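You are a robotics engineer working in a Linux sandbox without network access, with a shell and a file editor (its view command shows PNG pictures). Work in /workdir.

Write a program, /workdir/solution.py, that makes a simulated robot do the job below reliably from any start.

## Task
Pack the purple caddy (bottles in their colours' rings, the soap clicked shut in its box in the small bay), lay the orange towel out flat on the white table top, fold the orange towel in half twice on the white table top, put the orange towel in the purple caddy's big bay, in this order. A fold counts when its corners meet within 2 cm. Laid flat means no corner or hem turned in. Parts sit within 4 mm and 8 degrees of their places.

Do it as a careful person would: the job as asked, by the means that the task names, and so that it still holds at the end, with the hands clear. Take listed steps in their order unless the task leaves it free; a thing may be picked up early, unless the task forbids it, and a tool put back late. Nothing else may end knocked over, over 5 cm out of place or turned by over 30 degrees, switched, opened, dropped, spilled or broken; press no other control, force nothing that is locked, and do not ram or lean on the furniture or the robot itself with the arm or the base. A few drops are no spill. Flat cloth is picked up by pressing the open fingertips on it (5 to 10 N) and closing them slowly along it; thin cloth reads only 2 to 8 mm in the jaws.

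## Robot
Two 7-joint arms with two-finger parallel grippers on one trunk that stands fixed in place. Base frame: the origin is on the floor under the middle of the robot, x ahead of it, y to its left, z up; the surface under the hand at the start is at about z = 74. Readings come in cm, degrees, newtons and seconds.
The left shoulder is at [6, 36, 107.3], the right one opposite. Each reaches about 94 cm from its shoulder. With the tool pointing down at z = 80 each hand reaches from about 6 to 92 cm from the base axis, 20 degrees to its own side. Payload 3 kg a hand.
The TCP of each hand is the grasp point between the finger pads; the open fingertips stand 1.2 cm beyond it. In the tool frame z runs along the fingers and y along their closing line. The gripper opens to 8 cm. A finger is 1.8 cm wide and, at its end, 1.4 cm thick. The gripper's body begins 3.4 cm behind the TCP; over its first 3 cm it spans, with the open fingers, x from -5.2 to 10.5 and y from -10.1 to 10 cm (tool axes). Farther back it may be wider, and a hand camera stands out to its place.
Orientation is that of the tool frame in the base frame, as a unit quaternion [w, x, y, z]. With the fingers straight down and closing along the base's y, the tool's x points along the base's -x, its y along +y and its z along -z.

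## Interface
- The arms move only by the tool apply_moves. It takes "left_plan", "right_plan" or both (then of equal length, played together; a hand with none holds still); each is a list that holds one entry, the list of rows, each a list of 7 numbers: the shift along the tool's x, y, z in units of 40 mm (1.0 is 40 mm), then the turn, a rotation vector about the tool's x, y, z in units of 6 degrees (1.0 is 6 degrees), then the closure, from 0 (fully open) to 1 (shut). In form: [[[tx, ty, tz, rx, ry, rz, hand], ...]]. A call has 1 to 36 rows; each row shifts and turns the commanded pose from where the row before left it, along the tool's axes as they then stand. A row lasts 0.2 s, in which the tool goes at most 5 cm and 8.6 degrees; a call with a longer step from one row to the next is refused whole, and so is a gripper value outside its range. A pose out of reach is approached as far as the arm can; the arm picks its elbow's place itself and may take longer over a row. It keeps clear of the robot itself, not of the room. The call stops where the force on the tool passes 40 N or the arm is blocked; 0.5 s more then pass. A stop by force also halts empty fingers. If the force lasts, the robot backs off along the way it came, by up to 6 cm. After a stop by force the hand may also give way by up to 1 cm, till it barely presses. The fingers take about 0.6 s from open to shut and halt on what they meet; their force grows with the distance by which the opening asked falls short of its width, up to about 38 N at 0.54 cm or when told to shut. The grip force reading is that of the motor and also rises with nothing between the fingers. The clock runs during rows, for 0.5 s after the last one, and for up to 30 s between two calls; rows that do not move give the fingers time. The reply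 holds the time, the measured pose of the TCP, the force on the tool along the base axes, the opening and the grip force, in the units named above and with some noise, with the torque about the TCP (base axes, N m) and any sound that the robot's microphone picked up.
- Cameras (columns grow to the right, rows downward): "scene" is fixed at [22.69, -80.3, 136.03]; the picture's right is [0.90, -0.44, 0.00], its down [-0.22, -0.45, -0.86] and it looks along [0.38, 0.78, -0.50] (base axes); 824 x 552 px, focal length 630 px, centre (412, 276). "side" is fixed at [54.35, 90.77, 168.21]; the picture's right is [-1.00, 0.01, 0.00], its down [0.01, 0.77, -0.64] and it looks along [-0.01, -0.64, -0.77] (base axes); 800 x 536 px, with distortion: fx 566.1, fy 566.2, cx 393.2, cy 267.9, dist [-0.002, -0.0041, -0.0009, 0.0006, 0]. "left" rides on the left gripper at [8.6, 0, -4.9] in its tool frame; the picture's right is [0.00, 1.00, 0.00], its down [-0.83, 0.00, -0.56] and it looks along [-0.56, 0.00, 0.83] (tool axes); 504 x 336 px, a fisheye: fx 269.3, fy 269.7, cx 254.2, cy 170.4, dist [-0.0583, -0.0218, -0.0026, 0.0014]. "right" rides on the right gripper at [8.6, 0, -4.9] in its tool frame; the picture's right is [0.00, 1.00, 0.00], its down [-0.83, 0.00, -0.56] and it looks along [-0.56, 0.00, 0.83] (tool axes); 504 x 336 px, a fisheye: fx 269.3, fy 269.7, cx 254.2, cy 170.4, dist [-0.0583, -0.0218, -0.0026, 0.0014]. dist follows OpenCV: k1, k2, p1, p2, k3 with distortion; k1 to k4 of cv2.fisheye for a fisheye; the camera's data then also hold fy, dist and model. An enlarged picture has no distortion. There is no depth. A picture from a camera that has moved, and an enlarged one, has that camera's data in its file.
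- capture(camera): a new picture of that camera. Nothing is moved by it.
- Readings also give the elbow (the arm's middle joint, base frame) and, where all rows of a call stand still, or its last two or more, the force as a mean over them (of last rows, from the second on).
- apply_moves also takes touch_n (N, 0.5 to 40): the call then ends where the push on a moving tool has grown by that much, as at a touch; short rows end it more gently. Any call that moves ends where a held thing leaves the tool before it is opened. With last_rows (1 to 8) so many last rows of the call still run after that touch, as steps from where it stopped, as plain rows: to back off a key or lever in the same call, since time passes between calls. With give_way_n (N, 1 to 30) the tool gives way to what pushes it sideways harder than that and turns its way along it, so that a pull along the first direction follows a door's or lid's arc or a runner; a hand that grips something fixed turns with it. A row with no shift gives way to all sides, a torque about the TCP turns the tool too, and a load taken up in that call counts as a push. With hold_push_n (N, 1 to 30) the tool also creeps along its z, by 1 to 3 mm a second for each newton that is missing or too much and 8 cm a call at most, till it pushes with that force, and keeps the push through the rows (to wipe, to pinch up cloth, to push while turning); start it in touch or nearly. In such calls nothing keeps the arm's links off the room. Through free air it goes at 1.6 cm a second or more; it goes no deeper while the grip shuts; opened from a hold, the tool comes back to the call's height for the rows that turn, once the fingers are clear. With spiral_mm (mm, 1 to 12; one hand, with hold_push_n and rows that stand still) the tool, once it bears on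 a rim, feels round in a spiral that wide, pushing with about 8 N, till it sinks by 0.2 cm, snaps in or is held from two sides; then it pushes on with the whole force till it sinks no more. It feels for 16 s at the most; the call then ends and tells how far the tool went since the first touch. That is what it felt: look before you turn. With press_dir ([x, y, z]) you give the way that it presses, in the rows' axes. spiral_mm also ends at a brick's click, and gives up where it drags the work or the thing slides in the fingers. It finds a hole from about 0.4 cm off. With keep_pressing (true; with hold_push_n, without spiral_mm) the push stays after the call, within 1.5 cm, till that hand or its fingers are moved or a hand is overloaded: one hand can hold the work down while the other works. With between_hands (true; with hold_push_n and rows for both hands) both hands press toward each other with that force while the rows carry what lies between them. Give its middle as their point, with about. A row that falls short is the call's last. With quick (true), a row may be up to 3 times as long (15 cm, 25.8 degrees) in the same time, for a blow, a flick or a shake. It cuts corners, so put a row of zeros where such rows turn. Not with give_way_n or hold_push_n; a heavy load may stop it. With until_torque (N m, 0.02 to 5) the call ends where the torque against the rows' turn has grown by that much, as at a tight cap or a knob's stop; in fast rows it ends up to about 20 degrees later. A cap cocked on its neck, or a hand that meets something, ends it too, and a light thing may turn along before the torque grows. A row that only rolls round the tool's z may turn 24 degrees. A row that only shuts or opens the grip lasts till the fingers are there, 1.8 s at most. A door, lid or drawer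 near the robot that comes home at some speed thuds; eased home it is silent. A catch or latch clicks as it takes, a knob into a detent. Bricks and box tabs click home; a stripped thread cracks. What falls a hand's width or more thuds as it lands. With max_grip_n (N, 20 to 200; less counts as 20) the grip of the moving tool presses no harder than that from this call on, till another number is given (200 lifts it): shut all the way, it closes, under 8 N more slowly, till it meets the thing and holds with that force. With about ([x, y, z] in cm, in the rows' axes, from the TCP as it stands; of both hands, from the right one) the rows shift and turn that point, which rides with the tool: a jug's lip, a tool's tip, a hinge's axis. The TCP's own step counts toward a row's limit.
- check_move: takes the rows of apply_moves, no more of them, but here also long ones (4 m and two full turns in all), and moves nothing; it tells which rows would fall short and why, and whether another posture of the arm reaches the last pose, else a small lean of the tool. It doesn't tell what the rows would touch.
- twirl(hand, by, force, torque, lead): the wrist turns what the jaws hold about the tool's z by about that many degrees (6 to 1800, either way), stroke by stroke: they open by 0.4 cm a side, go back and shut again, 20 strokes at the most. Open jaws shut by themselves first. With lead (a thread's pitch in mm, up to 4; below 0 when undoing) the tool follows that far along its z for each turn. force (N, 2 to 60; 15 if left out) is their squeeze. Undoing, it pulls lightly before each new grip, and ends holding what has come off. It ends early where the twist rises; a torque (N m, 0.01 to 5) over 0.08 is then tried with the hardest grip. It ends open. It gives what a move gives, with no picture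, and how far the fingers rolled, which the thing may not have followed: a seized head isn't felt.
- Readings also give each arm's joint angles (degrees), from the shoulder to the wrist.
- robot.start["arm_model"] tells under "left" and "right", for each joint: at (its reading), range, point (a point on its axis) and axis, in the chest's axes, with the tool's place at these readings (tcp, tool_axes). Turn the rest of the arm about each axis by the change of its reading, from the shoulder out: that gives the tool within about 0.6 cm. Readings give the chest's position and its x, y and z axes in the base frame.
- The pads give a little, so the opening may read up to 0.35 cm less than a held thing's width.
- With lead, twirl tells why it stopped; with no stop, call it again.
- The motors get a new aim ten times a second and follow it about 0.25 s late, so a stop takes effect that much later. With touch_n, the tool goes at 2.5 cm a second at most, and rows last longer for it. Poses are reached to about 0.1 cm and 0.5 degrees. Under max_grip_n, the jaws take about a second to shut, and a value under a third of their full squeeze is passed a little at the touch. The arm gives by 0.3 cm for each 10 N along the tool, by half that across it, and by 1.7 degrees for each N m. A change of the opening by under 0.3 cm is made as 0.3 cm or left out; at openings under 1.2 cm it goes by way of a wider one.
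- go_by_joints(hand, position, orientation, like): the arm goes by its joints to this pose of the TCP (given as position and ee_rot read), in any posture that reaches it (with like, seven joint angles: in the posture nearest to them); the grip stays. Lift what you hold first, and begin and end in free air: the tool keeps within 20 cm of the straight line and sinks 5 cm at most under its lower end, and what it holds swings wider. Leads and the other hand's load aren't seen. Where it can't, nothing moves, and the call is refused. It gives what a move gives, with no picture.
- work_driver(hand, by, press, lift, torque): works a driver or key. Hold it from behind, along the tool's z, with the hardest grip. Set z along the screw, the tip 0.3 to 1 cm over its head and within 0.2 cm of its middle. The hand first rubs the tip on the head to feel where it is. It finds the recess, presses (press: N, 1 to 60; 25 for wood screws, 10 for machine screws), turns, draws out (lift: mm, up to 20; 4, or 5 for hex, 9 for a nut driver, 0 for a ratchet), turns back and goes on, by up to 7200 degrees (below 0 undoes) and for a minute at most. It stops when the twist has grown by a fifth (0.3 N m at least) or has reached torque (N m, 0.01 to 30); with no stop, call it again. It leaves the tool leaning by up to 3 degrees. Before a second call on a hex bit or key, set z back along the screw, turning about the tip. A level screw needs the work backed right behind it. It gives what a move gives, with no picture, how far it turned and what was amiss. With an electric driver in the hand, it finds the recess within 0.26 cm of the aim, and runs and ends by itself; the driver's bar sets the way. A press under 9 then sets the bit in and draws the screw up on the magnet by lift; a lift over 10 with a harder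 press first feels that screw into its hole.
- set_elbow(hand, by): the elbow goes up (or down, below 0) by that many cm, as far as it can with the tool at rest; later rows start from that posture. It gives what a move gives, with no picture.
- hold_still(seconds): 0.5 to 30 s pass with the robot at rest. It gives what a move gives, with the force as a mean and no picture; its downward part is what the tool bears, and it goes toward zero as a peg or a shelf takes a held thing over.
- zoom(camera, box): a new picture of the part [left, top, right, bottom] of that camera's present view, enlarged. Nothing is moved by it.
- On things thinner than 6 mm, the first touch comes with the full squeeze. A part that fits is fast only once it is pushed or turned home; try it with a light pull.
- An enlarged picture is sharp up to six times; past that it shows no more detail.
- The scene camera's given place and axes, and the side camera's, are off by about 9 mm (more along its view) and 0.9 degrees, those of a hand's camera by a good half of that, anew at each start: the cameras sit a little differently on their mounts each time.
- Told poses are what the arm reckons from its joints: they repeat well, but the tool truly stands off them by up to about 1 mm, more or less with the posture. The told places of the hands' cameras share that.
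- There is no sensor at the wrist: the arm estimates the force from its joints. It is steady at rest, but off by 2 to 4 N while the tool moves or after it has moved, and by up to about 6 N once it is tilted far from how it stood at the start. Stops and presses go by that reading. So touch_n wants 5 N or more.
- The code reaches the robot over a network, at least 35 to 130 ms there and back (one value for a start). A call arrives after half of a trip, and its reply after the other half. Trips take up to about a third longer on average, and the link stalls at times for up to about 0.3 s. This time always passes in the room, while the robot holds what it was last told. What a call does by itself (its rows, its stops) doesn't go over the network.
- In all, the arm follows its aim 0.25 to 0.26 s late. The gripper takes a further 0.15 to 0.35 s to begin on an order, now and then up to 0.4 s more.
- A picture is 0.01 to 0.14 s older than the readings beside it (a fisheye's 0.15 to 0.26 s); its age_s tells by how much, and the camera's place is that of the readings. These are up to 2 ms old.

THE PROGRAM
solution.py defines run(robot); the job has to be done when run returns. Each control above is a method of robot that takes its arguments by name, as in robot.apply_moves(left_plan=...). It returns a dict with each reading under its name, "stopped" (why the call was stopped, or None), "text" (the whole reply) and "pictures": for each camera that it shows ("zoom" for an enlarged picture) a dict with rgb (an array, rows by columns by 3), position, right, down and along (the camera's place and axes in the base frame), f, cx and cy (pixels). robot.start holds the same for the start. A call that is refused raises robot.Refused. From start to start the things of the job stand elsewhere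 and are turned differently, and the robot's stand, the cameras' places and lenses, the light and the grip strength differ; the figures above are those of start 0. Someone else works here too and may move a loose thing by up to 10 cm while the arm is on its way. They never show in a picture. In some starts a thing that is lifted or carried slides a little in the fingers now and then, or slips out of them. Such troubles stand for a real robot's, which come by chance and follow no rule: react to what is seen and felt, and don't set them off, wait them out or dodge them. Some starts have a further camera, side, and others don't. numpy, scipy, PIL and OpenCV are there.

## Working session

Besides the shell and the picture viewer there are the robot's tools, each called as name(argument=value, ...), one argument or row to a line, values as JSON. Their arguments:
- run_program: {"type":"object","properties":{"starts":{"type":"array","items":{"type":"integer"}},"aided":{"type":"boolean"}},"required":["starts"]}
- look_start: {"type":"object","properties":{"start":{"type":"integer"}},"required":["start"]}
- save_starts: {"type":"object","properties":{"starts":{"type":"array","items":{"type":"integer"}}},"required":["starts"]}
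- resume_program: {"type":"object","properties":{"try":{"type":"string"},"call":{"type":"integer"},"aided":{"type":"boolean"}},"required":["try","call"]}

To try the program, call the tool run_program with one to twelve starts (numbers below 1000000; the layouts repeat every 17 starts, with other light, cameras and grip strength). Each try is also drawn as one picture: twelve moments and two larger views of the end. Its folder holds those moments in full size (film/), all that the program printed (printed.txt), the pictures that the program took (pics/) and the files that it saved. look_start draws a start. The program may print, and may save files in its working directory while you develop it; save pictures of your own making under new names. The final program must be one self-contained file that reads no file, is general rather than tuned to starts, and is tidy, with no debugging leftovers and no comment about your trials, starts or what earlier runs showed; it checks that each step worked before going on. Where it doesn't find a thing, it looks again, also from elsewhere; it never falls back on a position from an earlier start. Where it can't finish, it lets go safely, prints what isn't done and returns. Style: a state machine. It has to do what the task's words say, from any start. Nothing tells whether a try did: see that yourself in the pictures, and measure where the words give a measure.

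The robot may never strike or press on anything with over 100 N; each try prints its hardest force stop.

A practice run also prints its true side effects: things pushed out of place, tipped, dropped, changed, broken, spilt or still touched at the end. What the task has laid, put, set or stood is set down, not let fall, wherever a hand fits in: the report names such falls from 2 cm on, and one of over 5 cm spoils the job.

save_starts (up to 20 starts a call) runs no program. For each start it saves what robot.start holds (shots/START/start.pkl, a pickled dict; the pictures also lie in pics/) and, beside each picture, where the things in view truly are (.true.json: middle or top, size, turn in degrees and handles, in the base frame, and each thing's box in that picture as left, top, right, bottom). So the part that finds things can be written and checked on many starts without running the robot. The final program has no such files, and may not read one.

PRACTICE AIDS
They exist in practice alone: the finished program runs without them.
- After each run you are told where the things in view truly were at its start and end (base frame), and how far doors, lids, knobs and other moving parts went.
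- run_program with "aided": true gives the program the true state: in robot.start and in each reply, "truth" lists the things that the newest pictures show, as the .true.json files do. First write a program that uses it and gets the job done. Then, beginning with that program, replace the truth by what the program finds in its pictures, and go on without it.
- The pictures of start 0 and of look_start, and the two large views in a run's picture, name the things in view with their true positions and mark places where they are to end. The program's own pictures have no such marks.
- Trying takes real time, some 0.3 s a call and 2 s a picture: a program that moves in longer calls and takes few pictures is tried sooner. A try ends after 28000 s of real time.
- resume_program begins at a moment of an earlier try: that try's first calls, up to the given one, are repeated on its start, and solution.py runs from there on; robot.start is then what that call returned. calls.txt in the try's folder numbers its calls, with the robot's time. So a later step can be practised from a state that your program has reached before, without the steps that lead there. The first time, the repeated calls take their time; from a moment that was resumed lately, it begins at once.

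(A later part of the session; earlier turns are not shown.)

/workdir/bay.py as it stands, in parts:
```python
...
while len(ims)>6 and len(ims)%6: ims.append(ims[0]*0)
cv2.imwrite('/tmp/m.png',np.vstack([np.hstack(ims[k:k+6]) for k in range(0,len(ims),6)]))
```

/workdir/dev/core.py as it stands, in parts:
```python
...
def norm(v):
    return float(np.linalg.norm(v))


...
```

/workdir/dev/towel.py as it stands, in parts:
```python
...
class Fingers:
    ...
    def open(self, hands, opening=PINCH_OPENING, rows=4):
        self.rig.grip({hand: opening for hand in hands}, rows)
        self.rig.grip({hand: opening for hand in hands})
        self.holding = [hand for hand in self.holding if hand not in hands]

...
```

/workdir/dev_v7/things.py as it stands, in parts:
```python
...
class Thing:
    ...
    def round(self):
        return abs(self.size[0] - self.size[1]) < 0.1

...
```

run_program(
  starts=[1000,1001,1002,1003,1004,1005,1006,1007,1008,1009,1010,1011],
)

```text
start 1000: the program ran to its end; ended at 741 s after 383 calls; force stops 0; side effects: none; picture: runs/128_start1000/film.png
truly, at the start (base frame, cm): soap box middle [44.3, 39.3, 75.8], turned 15.0 degrees; soap bar middle [66.6, 24.2, 75.7], turned 148.0 degrees; shampoo bottle middle [34.3, 39.0, 79.5], turned 176.0 degrees; rinse bottle middle [39.4, 26.3, 79.5], turned -3.0 degrees; soap box lid middle [55.6, 29.5, 75.3], turned 165.0 degrees; orange towel middle [60.9, 5.6, 76.5], its own corners [[53.9, 16.6, 75.0], [61.7, 6.2, 74.4], [70.8, -6.1, 74.3], [56.6, 12.6, 78.8]], 23% lying open; purple caddy's big bay top [56.4, -30.0, 74.5], turned -90.0 degrees; bath caddy middle [53.0, -30.0, 76.9], turned -90.0 degrees; floor fan vanes middle [63.8, 71.9, 99.0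], turned to 0.0 degrees (shut 0.0, open 180.0)
truly, at the end (base frame, cm): soap box middle [36.6, -23.5, 76.3], turned -90.0 degrees; soap bar middle [36.6, -23.5, 77.4], turned 91.0 degrees; shampoo bottle middle [36.6, -31.7, 80.0], turned -175.0 degrees; rinse bottle middle [36.3, -37.8, 80.0], turned -21.0 degrees; soap box lid middle [36.6, -23.5, 78.9], turned 90.0 degrees; orange towel middle [55.4, -30.0, 75.8], its own corners [[66.0, -35.2, 76.0], [66.6, -34.2, 77.7], [65.5, -34.7, 74.8], [66.3, -34.2, 75.3]], 25% lying open; white table top top [63.5, 2.5, 74.0], turned -90.0 degrees; purple caddy's big bay top [56.3, -29.9, 74.5], turned -90.0 degrees; floor fan vanes middle [63.8, 71.9, 99.0], turned to 0.0 degrees (shut 0.0, open 180.0); bath caddy middle [52.9, -29.9, 76.9], turned -90.0 degrees
truly, parts that move: floor fan vanes turns from 0 (shut) to 180 (open) degrees: 0 at the start, 0 to 0 on the way, 0 at the end
STOW: the jaws read only 1.12 cm round the towel's end
The job is done.

start 1001: the program ran to its end; ended at 760 s after 374 calls; force stops 0; side effects: none; picture: runs/128_start1001/film.png
truly, at the start (base frame, cm): soap box middle [51.2, 28.7, 75.8], turned -12.0 degrees; soap bar middle [67.0, 23.4, 75.7], turned 162.0 degrees; shampoo bottle middle [27.6, 28.4, 79.5], turned 68.0 degrees; rinse bottle middle [29.6, 18.4, 79.5], turned -133.0 degrees; soap box lid middle [57.6, 16.2, 75.3], turned -97.0 degrees; orange towel middle [46.7, -7.2, 76.3], its own corners [[46.5, 5.0, 75.7], [47.6, -6.4, 74.3], [49.7, -22.5, 75.0], [46.2, 2.1, 77.8]], 25% lying open; white table top top [58.5, -7.5, 74.0], turned -90.0 degrees; purple caddy's big bay top [51.4, -40.0, 74.5], turned -90.0 degrees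; bath caddy middle [48.0, -40.0, 76.9], turned -90.0 degrees; floor fan vanes middle [58.8, 61.9, 99.0], turned to 0.0 degrees (shut 0.0, open 180.0)
truly, at the end (base frame, cm): soap box middle [31.8, -33.8, 76.3], turned 91.0 degrees; soap bar middle [31.7, -34.3, 77.4], turned -89.0 degrees; shampoo bottle middle [31.7, -42.0, 80.0], turned 84.0 degrees; rinse bottle middle [31.6, -48.1, 80.0], turned -149.0 degrees; soap box lid middle [31.8, -33.8, 79.0], turned 91.0 degrees; orange towel middle [50.8, -40.7, 75.7], its own corners [[62.4, -46.1, 75.8], [62.0, -46.0, 76.6], [61.3, -45.1, 74.8], [62.6, -45.3, 75.1]], 26% lying open; white table top top [58.5, -7.5, 74.0], turned -90.0 degrees; purple caddy's big bay top [51.4, -40.0, 74.5], turned -90.0 degrees; floor fan vanes middle [58.8, 61.9, 99.0], turned to 0.0 degrees (shut 0.0, open 180.0); bath caddy middle [48.0, -40.0, 76.9], turned -90.0 degrees
truly, parts that move: floor fan vanes turns from 0 (shut) to 180 (open) degrees: 0 at the start, 0 to 0 on the way, 0 at the end
The job is done.

start 1002: the program ran to its end; ended at 1222 s after 577 calls; force stops 0; side effects: none; picture: runs/128_start1002/film.png
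truly, at the start (base frame, cm): soap box middle [52.9, 22.0, 75.8], turned 5.0 degrees; soap bar middle [67.2, 21.9, 75.7], turned 78.0 degrees; shampoo bottle middle [33.9, 31.6, 79.5], turned 27.0 degrees; rinse bottle middle [70.8, 32.1, 79.5], turned 55.0 degrees; soap box lid middle [41.2, 21.2, 75.3], turned -60.0 degrees; orange towel middle [47.7, -5.3, 76.5], its own corners [[39.4, 3.6, 75.8], [48.6, -4.2, 74.3], [58.6, -15.8, 74.3], [42.7, 1.5, 79.5]], 22% lying open; white table top top [63.5, -2.5, 74.0], turned -90.0 degrees; purple caddy's big bay top [56.4, -35.0, 74.5], turned -90.0 degrees; floor fan vanes middle [63.8, 66.8, 99.0], turned to 0.0 degrees (shut 0.0, open 180.0); bath caddy middle [53.0, -35.0, 76.9], turned -90.0 degrees
truly, at the end (base frame, cm): soap box middle [36.7, -29.0, 76.3], turned 90.0 degrees; soap bar middle [36.5, -28.9, 77.4], turned -90.0 degrees; shampoo bottle middle [36.6, -37.0, 80.0], turned 17.0 degrees; rinse bottle middle [36.6, -43.0, 80.0], turned -54.0 degrees; soap box lid middle [36.7, -29.0, 78.9], turned 90.0 degrees; orange towel middle [55.9, -35.8, 75.7], its own corners [[67.0, -40.7, 76.0], [67.0, -40.5, 77.0], [67.0, -40.7, 74.8], [67.7, -40.7, 75.3]], 26% lying open; white table top top [63.5, -2.5, 74.0], turned -90.0 degrees; purple caddy's big bay top [56.4, -35.0, 74.5], turned -90.0 degrees; floor fan vanes middle [63.8, 66.8, 99.0], turned to 0.0 degrees (shut 0.0, open 180.0); bath caddy middle [53.0, -35.0, 76.9], turned -90.0 degrees
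truly, parts that move: floor fan vanes turns from 0 (shut) to 180 (open) degrees: 0 at the start, 0 to 0 on the way, 0 at the end
FOLD: the towel's corners do not meet
The job is done.

start 1003: the program ran to its end; ended at 2350 s after 1095 calls; force stops 0; side effects: none; picture: runs/128_start1003/film.png
truly, at the start (base frame, cm): soap box middle [48.9, 44.8, 75.8], turned 101.0 degrees; soap bar middle [59.1, 49.7, 75.7], turned 12.0 degrees; shampoo bottle middle [39.5, 53.9, 79.5], turned -143.0 degrees; rinse bottle middle [40.2, 32.2, 79.5], turned 154.0 degrees; soap box lid middle [60.2, 36.6, 75.3], turned 179.0 degrees; orange towel middle [62.9, 10.8, 76.5], its own corners [[58.4, 23.5, 75.6], [63.6, 11.7, 74.3], [70.8, -1.9, 74.3], [59.1, 18.1, 79.2]], 24% lying open; purple caddy's big bay top [61.4, -20.0, 74.5], turned -90.0 degrees; bath caddy middle [58.0, -20.0, 76.9], turned -90.0 degrees
truly, at the end (base frame, cm): soap box middle [41.8, -13.9, 76.3], turned 90.0 degrees; soap bar middle [41.8, -13.9, 77.4], turned -90.0 degrees; shampoo bottle middle [41.6, -21.8, 80.0], turned 40.0 degrees; rinse bottle middle [41.6, -28.2, 80.0], turned 101.0 degrees; soap box lid middle [41.8, -13.9, 78.9], turned 90.0 degrees; orange towel middle [61.2, -20.5, 75.7], its own corners [[72.9, -26.0, 75.3], [72.3, -25.5, 74.8], [71.9, -25.0, 76.6], [72.2, -25.8, 76.0]], 26% lying open; white table top top [68.5, 12.5, 74.0], turned -90.0 degrees; purple caddy's big bay top [61.4, -20.0, 74.5], turned -90.0 degrees; bath caddy middle [58.0, -20.0, 76.9], turned -90.0 degrees; floor fan vanes middle [68.8, 81.9, 99.0], turned to 0.0 degrees (shut 0.0, open 180.0)
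truly, parts that move: floor fan vanes turns from 0 (shut) to 180 (open) degrees: 0 at the start, 0 to 0 on the way, 0 at the end
STOW: the jaws read only 1.10 cm round the towel's end
STOW: a layer of the towel has shifted in the grip
FOLD: the towel's corners do not meet
STOW: a layer of the towel has shifted in the grip
The job is done.

start 1004: the program ran to its end; ended at 1516 s after 701 calls; force stops 0; side effects: none; picture: runs/128_start1004/film.png
truly, at the start (base frame, cm): soap box middle [63.3, 25.2, 75.8], turned 122.0 degrees; soap bar middle [78.8, 27.1, 75.7], turned 25.0 degrees; shampoo bottle middle [42.2, 25.0, 79.5], turned 119.0 degrees; rinse bottle middle [53.7, 26.7, 79.5], turned -72.0 degrees; soap box lid middle [44.3, 13.5, 75.3], turned 47.0 degrees; orange towel middle [59.1, -8.5, 76.2], its own corners [[54.5, 3.9, 74.4], [60.7, -8.2, 74.3], [68.2, -21.4, 74.4], [54.5, -0.7, 77.3]], 26% lying open; white table top top [68.5, -7.5, 74.0], turned -90.0 degrees; purple caddy's big bay top [61.4, -40.0, 74.5], turned -90.0 degrees; bath caddy middle [58.0, -40.0, 76.9], turned -90.0 degrees
truly, at the end (base frame, cm): soap box middle [41.4, -34.0, 76.3], turned 90.0 degrees; soap bar middle [41.4, -34.0, 77.4], turned -90.0 degrees; shampoo bottle middle [41.6, -42.0, 80.0], turned 66.0 degrees; rinse bottle middle [41.5, -48.2, 80.0], turned -112.0 degrees; soap box lid middle [41.4, -34.0, 78.9], turned 90.0 degrees; orange towel middle [61.2, -40.2, 75.9], its own corners [[71.7, -45.3, 76.2], [71.9, -45.6, 75.6], [71.9, -46.1, 75.0], [70.3, -46.6, 74.8]], 25% lying open; white table top top [68.5, -7.5, 74.0], turned -90.0 degrees; purple caddy's big bay top [61.4, -40.0, 74.5], turned -90.0 degrees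; floor fan vanes middle [68.8, 61.9, 99.0], turned to 0.0 degrees (shut 0.0, open 180.0); bath caddy middle [58.0, -40.0, 76.9], turned -90.0 degrees
truly, parts that move: floor fan vanes turns from 0 (shut) to 180 (open) degrees: 0 at the start, 0 to 0 on the way, 0 at the end
STOW: a layer of the towel has shifted in the grip
SPREAD: the right hand has no hold of the towel
The job is done.

start 1005: the program ran to its end; ended at 986 s after 480 calls; force stops 0; side effects: none; picture: runs/128_start1005/film.png
truly, at the start (base frame, cm): soap box middle [51.4, 34.9, 75.8], turned -12.0 degrees; soap bar middle [73.1, 25.6, 75.7], turned -133.0 degrees; shampoo bottle middle [43.6, 25.5, 79.5], turned 110.0 degrees; rinse bottle middle [31.4, 27.0, 79.5], turned 14.0 degrees; soap box lid middle [62.8, 23.7, 75.3], turned -96.0 degrees; orange towel middle [56.9, 0.7, 76.5], its own corners [[52.0, 12.7, 74.8], [57.7, 1.5, 74.3], [64.4, -11.9, 74.3], [52.9, 8.1, 78.4]], 23% lying open; white table top top [63.5, -2.5, 74.0], turned -90.0 degrees; purple caddy's big bay top [56.4, -35.0, 74.5], turned -90.0 degrees; bath caddy middle [53.0, -35.0, 76.9], turned -90.0 degrees; floor fan vanes middle [63.8, 66.9, 99.0], turned to 0.0 degrees (shut 0.0, open 180.0)
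truly, at the end (base frame, cm): soap box middle [36.6, -28.8, 76.3], turned -89.0 degrees; soap bar middle [36.6, -28.5, 77.4], turned -89.0 degrees; shampoo bottle middle [36.6, -36.8, 80.0], turned 17.0 degrees; rinse bottle middle [36.6, -43.0, 80.0], turned -23.0 degrees; soap box lid middle [36.6, -28.8, 79.0], turned -89.0 degrees; orange towel middle [56.5, -35.4, 76.2], its own corners [[65.7, -40.9, 78.8], [65.7, -41.0, 79.5], [63.8, -40.3, 75.5], [65.5, -40.7, 77.1]], 24% lying open; white table top top [63.5, -2.5, 74.0], turned -90.0 degrees; purple caddy's big bay top [56.4, -35.0, 74.5], turned -90.0 degrees; floor fan vanes middle [63.8, 66.9, 99.0], turned to 0.0 degrees (shut 0.0, open 180.0); bath caddy middle [53.0, -35.0, 76.9], turned -90.0 degrees
truly, parts that move: floor fan vanes turns from 0 (shut) to 180 (open) degrees: 0 at the start, 0 to 0 on the way, 0 at the end
SPREAD: the left hand did not get to [ 38.8  26.9 110. ]: stopped in row 9 (right hand): the held thing left the tool; the commanded pose is now the measured one
The job is done.

start 1006: the program ran to its end; ended at 1005 s after 482 calls; force stops 0; side effects: none; picture: runs/128_start1006/film.png
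truly, at the start (base frame, cm): soap box middle [73.4, 23.1, 75.8], turned -35.0 degrees; soap bar middle [58.6, 8.7, 75.7], turned -72.0 degrees; shampoo bottle middle [54.7, 26.7, 79.5], turned -95.0 degrees; rinse bottle middle [56.0, 16.6, 79.5], turned 175.0 degrees; soap box lid middle [85.7, 10.8, 75.3], turned 31.0 degrees; orange towel middle [78.3, -13.0, 76.5], its own corners [[72.3, -1.7, 76.2], [79.3, -12.3, 74.3], [87.0, -24.9, 74.3], [73.7, -5.2, 78.3]], 23% lying open; white table top top [83.5, -12.5, 74.0], turned -90.0 degrees; purple caddy's big bay top [76.4, -45.0, 74.5], turned -90.0 degrees; bath caddy middle [73.0, -45.0, 76.9], turned -90.0 degrees; floor fan vanes middle [83.8, 56.9, 99.0], turned to 0.0 degrees (shut 0.0, open 180.0)
truly, at the end (base frame, cm): soap box middle [56.5, -38.8, 76.3], turned 90.0 degrees; soap bar middle [56.5, -39.0, 77.4], turned 90.0 degrees; shampoo bottle middle [56.6, -46.8, 80.0], turned -163.0 degrees; rinse bottle middle [56.5, -53.1, 80.0], turned 119.0 degrees; soap box lid middle [56.5, -38.8, 79.0], turned -90.0 degrees; orange towel middle [77.1, -45.7, 75.8], its own corners [[88.0, -50.2, 76.0], [87.1, -50.4, 76.7], [90.0, -49.7, 74.8], [88.4, -50.7, 75.4]], 27% lying open; white table top top [83.5, -12.5, 74.0], turned -90.0 degrees; purple caddy's big bay top [76.4, -45.0, 74.5], turned -90.0 degrees; bath caddy middle [73.0, -45.0, 76.9], turned -90.0 degrees
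truly, parts that move: floor fan vanes turns from 0 (shut) to 180 (open) degrees: 0 at the start, 0 to 0 on the way, 0 at the end
SPREAD: the right hand has no hold of the towel
The job is done.

start 1007: the program ran to its end; ended at 885 s after 447 calls; force stops 0; side effects: none; picture: runs/128_start1007/film.png
truly, at the start (base frame, cm): soap box middle [52.9, 30.5, 75.8], turned -3.0 degrees; soap bar middle [49.6, 18.1, 75.7], turned 48.0 degrees; shampoo bottle middle [42.7, 28.8, 79.5], turned -7.0 degrees; rinse bottle middle [40.2, 13.9, 79.5], turned -143.0 degrees; soap box lid middle [69.7, 23.2, 75.3], turned 7.0 degrees; orange towel middle [60.4, -3.1, 76.7], its own corners [[58.3, 9.2, 74.8], [62.1, -1.6, 74.3], [66.6, -15.4, 74.4], [55.4, -2.2, 74.3]], 22% lying open; white table top top [68.5, -7.5, 74.0], turned -90.0 degrees; purple caddy's big bay top [61.4, -40.0, 74.5], turned -90.0 degrees; bath caddy middle [58.0, -40.0, 76.9], turned -90.0 degrees
truly, at the end (base frame, cm): soap box middle [41.6, -33.8, 76.3], turned -90.0 degrees; soap bar middle [41.6, -33.5, 77.4], turned 90.0 degrees; shampoo bottle middle [41.5, -41.8, 80.0], turned -68.0 degrees; rinse bottle middle [41.4, -48.1, 80.0], turned 145.0 degrees; soap box lid middle [41.6, -33.8, 78.9], turned -89.0 degrees; orange towel middle [61.5, -40.5, 76.0], its own corners [[71.2, -46.0, 75.7], [71.7, -45.8, 76.3], [70.1, -46.3, 74.8], [71.0, -46.3, 75.1]], 24% lying open; white table top top [68.5, -7.5, 74.0], turned -90.0 degrees; purple caddy's big bay top [61.4, -40.0, 74.5], turned -90.0 degrees; floor fan vanes middle [68.8, 61.9, 99.0], turned to 0.0 degrees (shut 0.0, open 180.0); bath caddy middle [58.0, -40.0, 76.9], turned -90.0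 degrees
truly, parts that move: floor fan vanes turns from 0 (shut) to 180 (open) degrees: 0 at the start, 0 to 0 on the way, 0 at the end
The job is done.

start 1008: the program ran to its end; ended at 1653 s after 773 calls; force stops 0; side effects: none; picture: runs/128_start1008/film.png
truly, at the start (base frame, cm): soap box middle [69.3, 21.7, 75.8], turned 90.0 degrees; soap bar middle [61.0, 14.1, 75.7], turned -91.0 degrees; shampoo bottle middle [41.7, 6.3, 79.5], turned -10.0 degrees; rinse bottle middle [38.8, 29.8, 79.5], turned -16.0 degrees; soap box lid middle [51.7, 22.7, 75.3], turned 36.0 degrees; orange towel middle [60.8, -7.5, 76.6], its own corners [[51.1, 0.4, 75.5], [61.6, -6.0, 74.3], [72.3, -17.5, 74.3], [54.9, -2.4, 78.8]], 21% lying open; white table top top [68.5, -7.5, 74.0], turned -90.0 degrees; purple caddy's big bay top [61.4, -40.0, 74.5], turned -90.0 degrees; bath caddy middle [58.0, -40.0, 76.9], turned -90.0 degrees; floor fan vanes middle [68.8, 61.9, 99.0], turned to 0.0 degrees (shut 0.0, open 180.0)
truly, at the end (base frame, cm): soap box middle [41.5, -33.8, 76.3], turned 91.0 degrees; soap bar middle [41.3, -33.8, 77.4], turned -90.0 degrees; shampoo bottle middle [41.7, -41.9, 80.0], turned -57.0 degrees; rinse bottle middle [41.7, -48.1, 80.0], turned -143.0 degrees; soap box lid middle [41.5, -33.8, 78.9], turned 91.0 degrees; orange towel middle [61.1, -40.7, 75.9], its own corners [[71.4, -45.8, 76.7], [71.4, -45.7, 75.6], [70.9, -46.0, 75.3], [70.1, -46.9, 75.0]], 25% lying open; white table top top [68.5, -7.5, 74.0], turned -90.0 degrees; purple caddy's big bay top [61.4, -40.0, 74.5], turned -90.0 degrees; floor fan vanes middle [68.8, 61.9, 99.0], turned to 0.0 degrees (shut 0.0, open 180.0);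 bath caddy middle [58.0, -40.0, 76.9], turned -90.0 degrees
truly, parts that move: floor fan vanes turns from 0 (shut) to 180 (open) degrees: 0 at the start, 0 to 0 on the way, 0 at the end
SMOOTH: the towel is not where it was
SPREAD: the left hand has no hold of the towel
The job is done.

start 1009: the program ran to its end; ended at 817 s after 404 calls; force stops 0; side effects: none; picture: runs/128_start1009/film.png
truly, at the start (base frame, cm): soap box middle [67.6, 23.7, 75.8], turned -76.0 degrees; soap bar middle [82.2, 33.5, 75.7], turned -1.0 degrees; shampoo bottle middle [75.3, 25.9, 79.5], turned 147.0 degrees; rinse bottle middle [52.7, 39.6, 79.5], turned -130.0 degrees; soap box lid middle [58.0, 23.7, 75.3], turned -180.0 degrees; orange towel middle [62.5, 0.9, 76.4], its own corners [[56.3, 12.2, 75.8], [63.2, 1.4, 74.3], [71.8, -10.8, 74.4], [57.4, 8.7, 78.6]], 24% lying open; white table top top [78.5, 2.5, 74.0], turned -90.0 degrees; purple caddy's big bay top [71.4, -30.0, 74.5], turned -90.0 degrees; bath caddy middle [68.0, -30.0, 76.9], turned -90.0 degrees; floor fan vanes middle [78.8, 71.9, 99.0], turned to 0.0 degrees (shut 0.0, open 180.0)
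truly, at the end (base frame, cm): soap box middle [51.8, -23.6, 76.3], turned -90.0 degrees; soap bar middle [51.9, -23.5, 77.4], turned -91.0 degrees; shampoo bottle middle [51.9, -31.6, 80.0], turned 122.0 degrees; rinse bottle middle [51.6, -37.9, 80.0], turned 144.0 degrees; soap box lid middle [51.8, -23.6, 78.9], turned 90.0 degrees; orange towel middle [71.5, -29.6, 75.9], its own corners [[82.2, -34.3, 75.7], [82.0, -34.6, 76.6], [81.2, -35.8, 74.8], [82.3, -35.2, 75.1]], 25% lying open; white table top top [78.5, 2.5, 74.0], turned -90.0 degrees; purple caddy's big bay top [71.6, -29.8, 74.5], turned -90.0 degrees; bath caddy middle [68.2, -29.8, 76.9], turned -90.0 degrees
truly, parts that move: floor fan vanes turns from 0 (shut) to 180 (open) degrees: 0 at the start, 0 to 0 on the way, 0 at the end
The job is done.

start 1010: the program ran to its end; ended at 993 s after 489 calls; force stops 0; side effects: none; picture: runs/128_start1010/film.png
truly, at the start (base frame, cm): soap box middle [57.4, 41.7, 75.8], turned 176.0 degrees; soap bar middle [45.6, 30.6, 75.7], turned 112.0 degrees; shampoo bottle middle [78.8, 31.9, 79.5], turned 22.0 degrees; rinse bottle middle [48.1, 41.6, 79.5], turned -152.0 degrees; soap box lid middle [66.5, 29.2, 75.3], turned -180.0 degrees; orange towel middle [64.9, 7.5, 76.5], its own corners [[63.0, 19.5, 75.7], [66.1, 8.2, 74.4], [68.5, -7.4, 74.4], [56.9, 11.0, 74.9]], 23% lying open; white table top top [73.5, 7.5, 74.0], turned -90.0 degrees; purple caddy's big bay top [66.4, -25.0, 74.5], turned -90.0 degrees; bath caddy middle [63.0, -25.0, 76.9], turned -90.0 degrees
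truly, at the end (base frame, cm): soap box middle [46.6, -18.7, 76.3], turned 90.0 degrees; soap bar middle [46.6, -18.7, 77.4], turned 89.0 degrees; shampoo bottle middle [46.6, -27.0, 80.0], turned -37.0 degrees; rinse bottle middle [46.7, -32.9, 80.0], turned 156.0 degrees; soap box lid middle [46.6, -18.7, 79.0], turned 90.0 degrees; orange towel middle [66.2, -25.5, 75.7], its own corners [[77.0, -30.2, 76.0], [76.7, -30.9, 76.9], [77.1, -31.2, 74.8], [77.6, -30.1, 75.4]], 26% lying open; white table top top [73.5, 7.5, 74.0], turned -90.0 degrees; purple caddy's big bay top [66.4, -25.0, 74.5], turned -90.0 degrees; bath caddy middle [63.0, -25.0, 76.9], turned -90.0 degrees
truly, parts that move: floor fan vanes turns from 0 (shut) to 180 (open) degrees: 0 at the start, 0 to 0 on the way, 0 at the end
PACK_BOTTLE: the left hand did not get to [ 45.4 -31.4  97.8]: stopped in row 1 (left hand): the held thing left the tool; the commanded pose is now the measured one
PACK_SOAP: the left hand did not get to [60.4 41.4 83.6]: stopped in row 13 (left hand): the held thing left the tool; the commanded pose is now the measured one
PACK_SOAP: there was no room to move the soap
The job is done.

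start 1011: the program ran to its end; ended at 900 s after 430 calls; force stops 0; side effects: none; picture: runs/128_start1011/film.png
truly, at the start (base frame, cm): soap box middle [47.4, 31.8, 75.8], turned -178.0 degrees; soap bar middle [65.4, 31.4, 75.7], turned 62.0 degrees; shampoo bottle middle [41.7, 23.7, 79.5], turned -35.0 degrees; rinse bottle middle [74.3, 21.0, 79.5], turned -52.0 degrees; soap box lid middle [59.6, 20.2, 75.3], turned 133.0 degrees; orange towel middle [57.5, -3.5, 76.6], its own corners [[57.6, 10.0, 74.8], [58.8, -2.9, 74.3], [61.7, -17.4, 74.5], [50.7, -0.8, 74.3]], 23% lying open; white table top top [73.5, -2.5, 74.0], turned -90.0 degrees; purple caddy's big bay top [66.4, -35.0, 74.5], turned -90.0 degrees; bath caddy middle [63.0, -35.0, 76.9], turned -90.0 degrees
truly, at the end (base frame, cm): soap box middle [46.4, -28.7, 76.3], turned 91.0 degrees; soap bar middle [46.4, -28.7, 77.4], turned 90.0 degrees; shampoo bottle middle [46.4, -36.9, 80.0], turned -90.0 degrees; rinse bottle middle [46.4, -43.0, 80.0], turned -129.0 degrees; soap box lid middle [46.4, -28.7, 78.9], turned 91.0 degrees; orange towel middle [66.0, -35.3, 75.8], its own corners [[76.5, -40.2, 77.4], [76.1, -40.5, 78.3], [77.5, -40.2, 74.8], [77.4, -39.8, 75.4]], 26% lying open; white table top top [73.5, -2.5, 74.0], turned -90.0 degrees; purple caddy's big bay top [66.4, -35.0, 74.5], turned -90.0 degrees; bath caddy middle [63.0, -35.0, 76.9], turned -90.0 degrees
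truly, parts that move: floor fan vanes turns from 0 (shut) to 180 (open) degrees: 0 at the start, 0 to 0 on the way, 0 at the end
SPREAD: the right hand has no hold of the towel
The job is done.
```

```bash
cd /workdir; cat > endsp.py <<'E'
import numpy as np,sys,re
T="""1000 [[66.0, -35.2, 76.0], [66.6, -34.2, 77.7], [65.5, -34.7, 74.8], [66.3, -34.2, 75.3]]
1001 [[62.4, -46.1, 75.8], [62.0, -46.0, 76.6], [61.3, -45.1, 74.8], [62.6, -45.3, 75.1]]
1002 [[67.0, -40.7, 76.0], [67.0, -40.5, 77.0], [67.0, -40.7, 74.8], [67.7, -40.7, 75.3]]
1003 [[72.9, -26.0, 75.3], [72.3, -25.5, 74.8], [71.9, -25.0, 76.6], [72.2, -25.8, 76.0]]
1004 [[71.7, -45.3, 76.2], [71.9, -45.6, 75.6], [71.9, -46.1, 75.0], [70.3, -46.6, 74.8]]
1005 [[65.7, -40.9, 78.8], [65.7, -41.0, 79.5], [63.8, -40.3, 75.5], [65.5, -40.7, 77.1]]
1006 [[88.0, -50.2, 76.0], [87.1, -50.4, 76.7], [90.0, -49.7, 74.8], [88.4, -50.7, 75.4]]
1007 [[71.2, -46.0, 75.7], [71.7, -45.8, 76.3], [70.1, -46.3, 74.8], [71.0, -46.3, 75.1]]
1008 [[71.4, -45.8, 76.7], [71.4, -45.7, 75.6], [70.9, -46.0, 75.3], [70.1, -46.9, 75.0]]
1009 [[82.2, -34.3, 75.7], [82.0, -34.6, 76.6], [81.2, -35.8, 74.8], [82.3, -35.2, 75.1]]
1010 [[77.0, -30.2, 76.0], [76.7, -30.9, 76.9], [77.1, -31.2, 74.8], [77.6, -30.1, 75.4]]
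1011 [[76.5, -40.2, 77.4], [76.1, -40.5, 78.3], [77.5, -40.2, 74.8], [77.4, -39.8, 75.4]]"""
if len(sys.argv)>1: T=open(sys.argv[1]).read().strip()
for l in T.splitlines():
    s,c=l.split(' ',1); c=np.array(eval(c)); o=c[np.argsort(c[:,2])]
    d=lambda i,j,n=2:np.linalg.norm((o[i]-o[j])[:n])
    print(s,'flat %.2f'%max(d(i,j) for i in range(4) for j in range(i)),'3D %.2f'%max(d(i,j,3) for i in range(4) for j in range(i)),' pairs 12 %.1f 34 %.1f 23 %.1f 14 %.1f'%(d(0,1),d(2,3),d(1,2),d(0,3)),np.round(o[1:]-o[0],1).tolist())
E
python3 endsp.py; for d in runs/128_start*; do echo "== ${d#runs/128_start}: $(grep -E 'STATE|SETBACK' $d/log.txt | sed -n '/JUDGE_TOWEL/,$p' | sed -E 's/^\[ *([0-9]+)\] STATE ([A-Z]{3})[A-Z_]* .*/\2/; s/^\[ *([0-9]+)\] SETBACK.*/!\1/' | grep -v JUD | tr '\n' ' ') end $(tail -1 $d/log.txt | cut -c1-6)"; grep -E 'top layer|hanging|over the bay|   short|STOP|stowed' $d/log.txt | sed -E 's/ F\[[^]]*\]//g; s/ J\[.*//' | cut -c1-170;  grep -B4 'hangs down' $d/log.txt | grep pinched | sed -E 's/.* w([0-9.]+) .*/  pinch \1/' | tr '\n' ' '; echo; done
```

```text
1000 flat 1.21 3D 3.14  pairs 12 0.9 34 1.2 23 1.0 14 1.2 [[0.8, 0.5, 0.5], [0.5, -0.5, 1.2], [1.1, 0.5, 2.9]]
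1001 flat 1.49 3D 2.13  pairs 12 1.3 34 0.4 23 0.8 14 1.1 [[1.3, -0.2, 0.3], [1.1, -1.0, 1.0], [0.7, -0.9, 1.8]]
1002 flat 0.73 3D 2.21  pairs 12 0.7 34 0.2 23 0.7 14 0.2 [[0.7, 0.0, 0.5], [0.0, 0.0, 1.2], [0.0, 0.2, 2.2]]
1003 flat 1.41 3D 1.92  pairs 12 0.8 34 0.9 23 0.7 14 0.6 [[0.6, -0.5, 0.5], [-0.1, -0.3, 1.2], [-0.4, 0.5, 1.8]]
1004 flat 1.91 3D 2.37  pairs 12 1.7 34 0.4 23 0.5 14 1.9 [[1.6, 0.5, 0.2], [1.6, 1.0, 0.8], [1.4, 1.3, 1.4]]
1005 flat 2.02 3D 4.48  pairs 12 1.7 34 0.1 23 0.3 14 2.0 [[1.7, -0.4, 1.6], [1.9, -0.6, 3.3], [1.9, -0.7, 4.0]]
1006 flat 2.98 3D 3.54  pairs 12 1.9 34 0.9 23 0.6 14 3.0 [[-1.6, -1.0, 0.6], [-2.0, -0.5, 1.2], [-2.9, -0.7, 1.9]]
1007 flat 1.68 3D 2.25  pairs 12 0.9 34 0.5 23 0.4 14 1.7 [[0.9, 0.0, 0.3], [1.1, 0.3, 0.9], [1.6, 0.5, 1.5]]
1008 flat 1.77 3D 2.41  pairs 12 1.2 34 0.1 23 0.6 14 1.7 [[0.8, 0.9, 0.3], [1.3, 1.2, 0.6], [1.3, 1.1, 1.7]]
1009 flat 1.80 3D 2.31  pairs 12 1.3 34 0.4 23 0.9 14 1.4 [[1.1, 0.6, 0.3], [1.0, 1.5, 0.9], [0.8, 1.2, 1.8]]
1010 flat 1.21 3D 2.16  pairs 12 1.2 34 0.8 23 0.6 14 0.5 [[0.5, 1.1, 0.6], [-0.1, 1.0, 1.2], [-0.4, 0.3, 2.1]]
1011 flat 1.48 3D 3.78  pairs 12 0.4 34 0.5 23 1.0 14 1.4 [[-0.1, 0.4, 0.6], [-1.0, 0.0, 2.6], [-1.4, -0.3, 3.5]]
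== 1000: SPR SPR SPR SPR SMO FOL FOL STO !718 REG STO CHE  end [ 828]
[ 682]    short 0.85 aside 0.28
[ 771] hanging 711.6 r [46.89, 15.55, 105.52] w1.2
[ 786] over the bay 717.8 r [42.91, -31.76, 105.52] w1.17
[ 828]    stowed [[-12.49, -7.72], [8.32, 7.23]] [20.81, 14.95] 0.24
  pinch 1.3 
== 1001: SPR SPR SPR SPR SMO FOL FOL STO CHE  end [ 866]
[ 766]    short 0.69 aside 0.44
[ 806] hanging 729.9 r [47.46, 5.06, 105.48] w1.25
[ 825] over the bay 736.2 r [37.83, -42.15, 105.48] w1.17
[ 866]    stowed [[-11.87, -8.24], [8.16, 6.82]] [20.03, 15.06] 0.24
  pinch 1.33 
== 1002: SPR SPR SPR SPR SPR SPR SMO FOL FOL !938 REG UNF SPR SPR SPR SMO FOL FOL STO CHE  end [1377]
[ 938]    short 2.51 aside 0.4
[ 963] top layer 1.8 859.6 r [46.11, -6.1, 77.44] w0.5
[1296]    short 0.98 aside 0.43
[1336] hanging 1190.7 r [47.79, 9.67, 105.48] w1.35
[1349] over the bay 1197.5 r [42.98, -37.3, 105.53] w1.3
[1377]    stowed [[-12.17, -8.35], [8.03, 6.86]] [20.2, 15.2] 0.24
  pinch 1.45 
== 1003: SPR SPR SPR SPR SPR SPR SPR SPR SMO FOL FOL STO !933 REG STO !1001 REG UNF SPR SPR SPR SMO SMO FOL FOL !1519 REG UNF SPR SPR SPR SMO FOL FOL STO !1986 REG UNF SPR SPR SPR SPR SPR SPR SMO FOL FOL STO CHE  end [2785]
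[ 895]    short -0.6 aside 0.86
[ 988] hanging 884.3 r [48.27, 24.41, 105.53] w1.13
[1001] over the bay 890.7 r [47.97, -21.95, 105.44] w1.1
[1021] over the bay 901.0 r [46.39, 30.82, 105.5] w1.1
[1068] top layer 1.8 944.7 r [45.15, 9.7, 77.37] w0.39
[1519]    short 2.49 aside 0.4
[1550] top layer 1.8 1378.6 r [45.88, 8.82, 77.37] w0.46
[1931]    short 0.37 aside 0.45
[1972] hanging 1758.7 r [47.36, 24.74, 105.5] w1.22
[1986] over the bay 1765.3 r [47.95, -21.93, 105.46] w1.15
[2009] over the bay 1775.9 r [46.51, 30.77, 105.5] w1.15
[2060] top layer 1.8 1822.1 r [45.08, 9.28, 77.45] w0.46
[2699]    short 0.91 aside 0.41
[2739] hanging 2319.3 r [47.45, 25.31, 105.48] w1.24
[2753] over the bay 2326.0 r [47.98, -21.91, 105.46] w1.2
[2785]    stowed [[-11.02, -7.69], [10.38, 7.11]] [21.4, 14.8] 0.24
  pinch 1.24   pinch 1.33   pinch 1.36 
== 1004: SPR SPR SPR SPR SPR SPR SMO FOL FOL STO !934 REG UNF SPR SPR SPR SPR SPR SPR SPR SPR SPR !1505 REG SPR SPR SPR SMO FOL FOL STO CHE  end [1904]
[ 766] STOP stopped in row 5 (right hand): the held thing left the tool; the commanded pose is now the measured one IN run fold first pinch grip play 674.3 l [66.36, 26.2
[ 872]    short 0.71 aside 0.39
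[ 918] hanging 802.2 r [48.13, 4.89, 105.56] w1.01
[ 934] over the bay 808.8 r [47.73, -42.07, 105.46] w0.95
[ 959] over the bay 818.8 r [46.5, 10.7, 105.54] w0.98
[1011] top layer 1.8 856.0 r [43.91, -9.93, 77.4] w0.84
[1821]    short 0.89 aside 0.53
[1860] hanging 1486.3 r [46.85, 4.53, 105.53] w1.23
[1874] over the bay 1492.7 r [47.8, -42.11, 105.5] w1.2
[1904]    stowed [[-11.31, -7.86], [10.12, 7.31]] [21.43, 15.17] 0.23
  pinch 1.15   pinch 1.34 
== 1005: SPR SPR SPR SPR !497 REG SPR SPR SPR SMO SMO SMO FOL FOL STO CHE  end [1225]
[ 497] STOP stopped in row 9 (right hand): the held thing left the tool; the commanded pose is now the measured one IN step stretch carry go move play 469.7 l [42.07, 29.
[1137]    short 0.92 aside 0.43
[1179] hanging 955.9 r [47.27, 10.09, 105.55] w1.36
[1192] over the bay 962.3 r [42.85, -36.99, 105.47] w1.33
[1225]    stowed [[-10.68, -8.4], [10.32, 6.81]] [21.0, 15.21] 0.23
  pinch 1.51 
== 1006: SPR SPR SPR SPR SPR SPR SPR !767 REG SPR SPR SPR SMO FOL FOL STO CHE  end [1261]
[1174]    short 1.69 aside 0.48
[1207] hanging 976.2 r [59.01, -0.15, 105.37] w1.26
[1222] over the bay 982.5 r [63.03, -47.14, 105.3] w1.23
[1261]    stowed [[-10.48, -9.7], [12.11, 7.08]] [22.59, 16.79] 0.24
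  pinch 1.41 
== 1007: SPR SPR SPR SPR SPR SPR SMO SMO SMO FOL FOL STO CHE  end [1019]
[ 921]    short 1.27 aside 0.33
[ 967] hanging 855.6 r [47.27, 4.66, 105.58] w1.25
[ 985] over the bay 861.9 r [47.69, -42.06, 105.53] w1.25
[1019]    stowed [[-10.73, -8.3], [10.27, 6.71]] [21.0, 15.01] 0.23
  pinch 1.39 
== 1008: SPR SPR SPR SPR SPR SPR SMO !893 REG SMO SPR !991 REG SPR SPR SPR SPR SPR SPR SPR SPR SMO SMO SMO SPR SPR SMO FOL FOL STO CHE  end [2055]
[1973]    short 0.91 aside 0.36
[2012] hanging 1623.0 r [46.9, 4.61, 105.52] w1.27
[2024] over the bay 1629.4 r [47.89, -42.14, 105.48] w1.25
[2055]    stowed [[-11.79, -8.87], [10.21, 6.75]] [22.0, 15.62] 0.23
  pinch 1.39 
== 1009: SPR SPR SPR SPR SPR SPR SMO FOL FOL STO CHE  end [ 922]
[ 826]    short 0.73 aside 0.37
[ 870] hanging 787.2 r [54.64, 14.69, 105.55] w1.32
[ 886] over the bay 793.6 r [58.04, -31.78, 105.51] w1.3
[ 922]    stowed [[-11.54, -8.04], [10.04, 7.4]] [21.59, 15.44] 0.24
  pinch 1.5 
== 1010: SPR SPR SPR SPR SPR SPR SPR SPR SMO FOL FOL STO CHE  end [1115]
[  98] STOP stopped in row 1 (left hand): the held thing left the tool; the commanded pose is now the measured one IN bottle sight_place carry go move play 134.8 l [46.64
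[ 154] STOP stopped in row 13 (left hand): the held thing left the tool; the commanded pose is now the measured one IN soap sight_place carry go move play 216.3 l [58.63,
[1029]    short 0.89 aside 0.31
[1070] hanging 963.2 r [48.58, 20.04, 105.56] w1.38
[1085] over the bay 969.4 r [52.84, -27.04, 105.5] w1.33
[1115]    stowed [[-11.43, -7.99], [7.87, 6.85]] [19.3, 14.83] 0.24
  pinch 1.67 
== 1011: SPR SPR SPR SPR !526 REG SPR SPR SPR SMO FOL FOL STO CHE  end [1104]
[1016]    short 0.89 aside 0.22
[1058] hanging 870.6 r [48.79, 9.99, 105.56] w1.35
[1073] over the bay 876.9 r [52.74, -36.89, 105.51] w1.27
[1104]    stowed [[-11.47, -8.04], [9.53, 7.09]] [21.0, 15.13] 0.24
  pinch 1.45 
```

```bash
cd /workdir; ls runs/128_start1005/film | head -20; ls runs/128_start1005/pics | tail -3; python3 - <<'E'
import glob,cv2,numpy as np
ims=[]
for s in (1005,1011,1006,1002,1004,1009):
    f=sorted(glob.glob(f'runs/128_start{s}/pics/*right*.png'))[-1]
    im=cv2.imread(f); print(f,im.shape); im=cv2.resize(im[70:290,130:380],None,fx=2,fy=2,interpolation=cv2.INTER_CUBIC); cv2.putText(im,str(s),(5,25),0,0.8,(0,0,0),2); ims.append(im)
cv2.imwrite('/tmp/m.png',np.vstack([np.hstack(ims[:3]),np.hstack(ims[3:])]))
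E
```

```text
00_0s.png
01_40s.png
02_69s.png
03_120s.png
04_176s.png
05_247s.png
06_308s.png
07_428s.png
08_598s.png
09_782s.png
10_872s.png
11_986s.png
521_left.png
533_right.json
533_right.png
runs/128_start1005/pics/533_right.png (336, 504, 3)
runs/128_start1011/pics/482_right.png (336, 504, 3)
runs/128_start1006/pics/534_right.png (336, 504, 3)
runs/128_start1002/pics/635_right.png (336, 504, 3)
runs/128_start1004/pics/763_right.png (336, 504, 3)
runs/128_start1009/pics/454_right.png (336, 504, 3)
```

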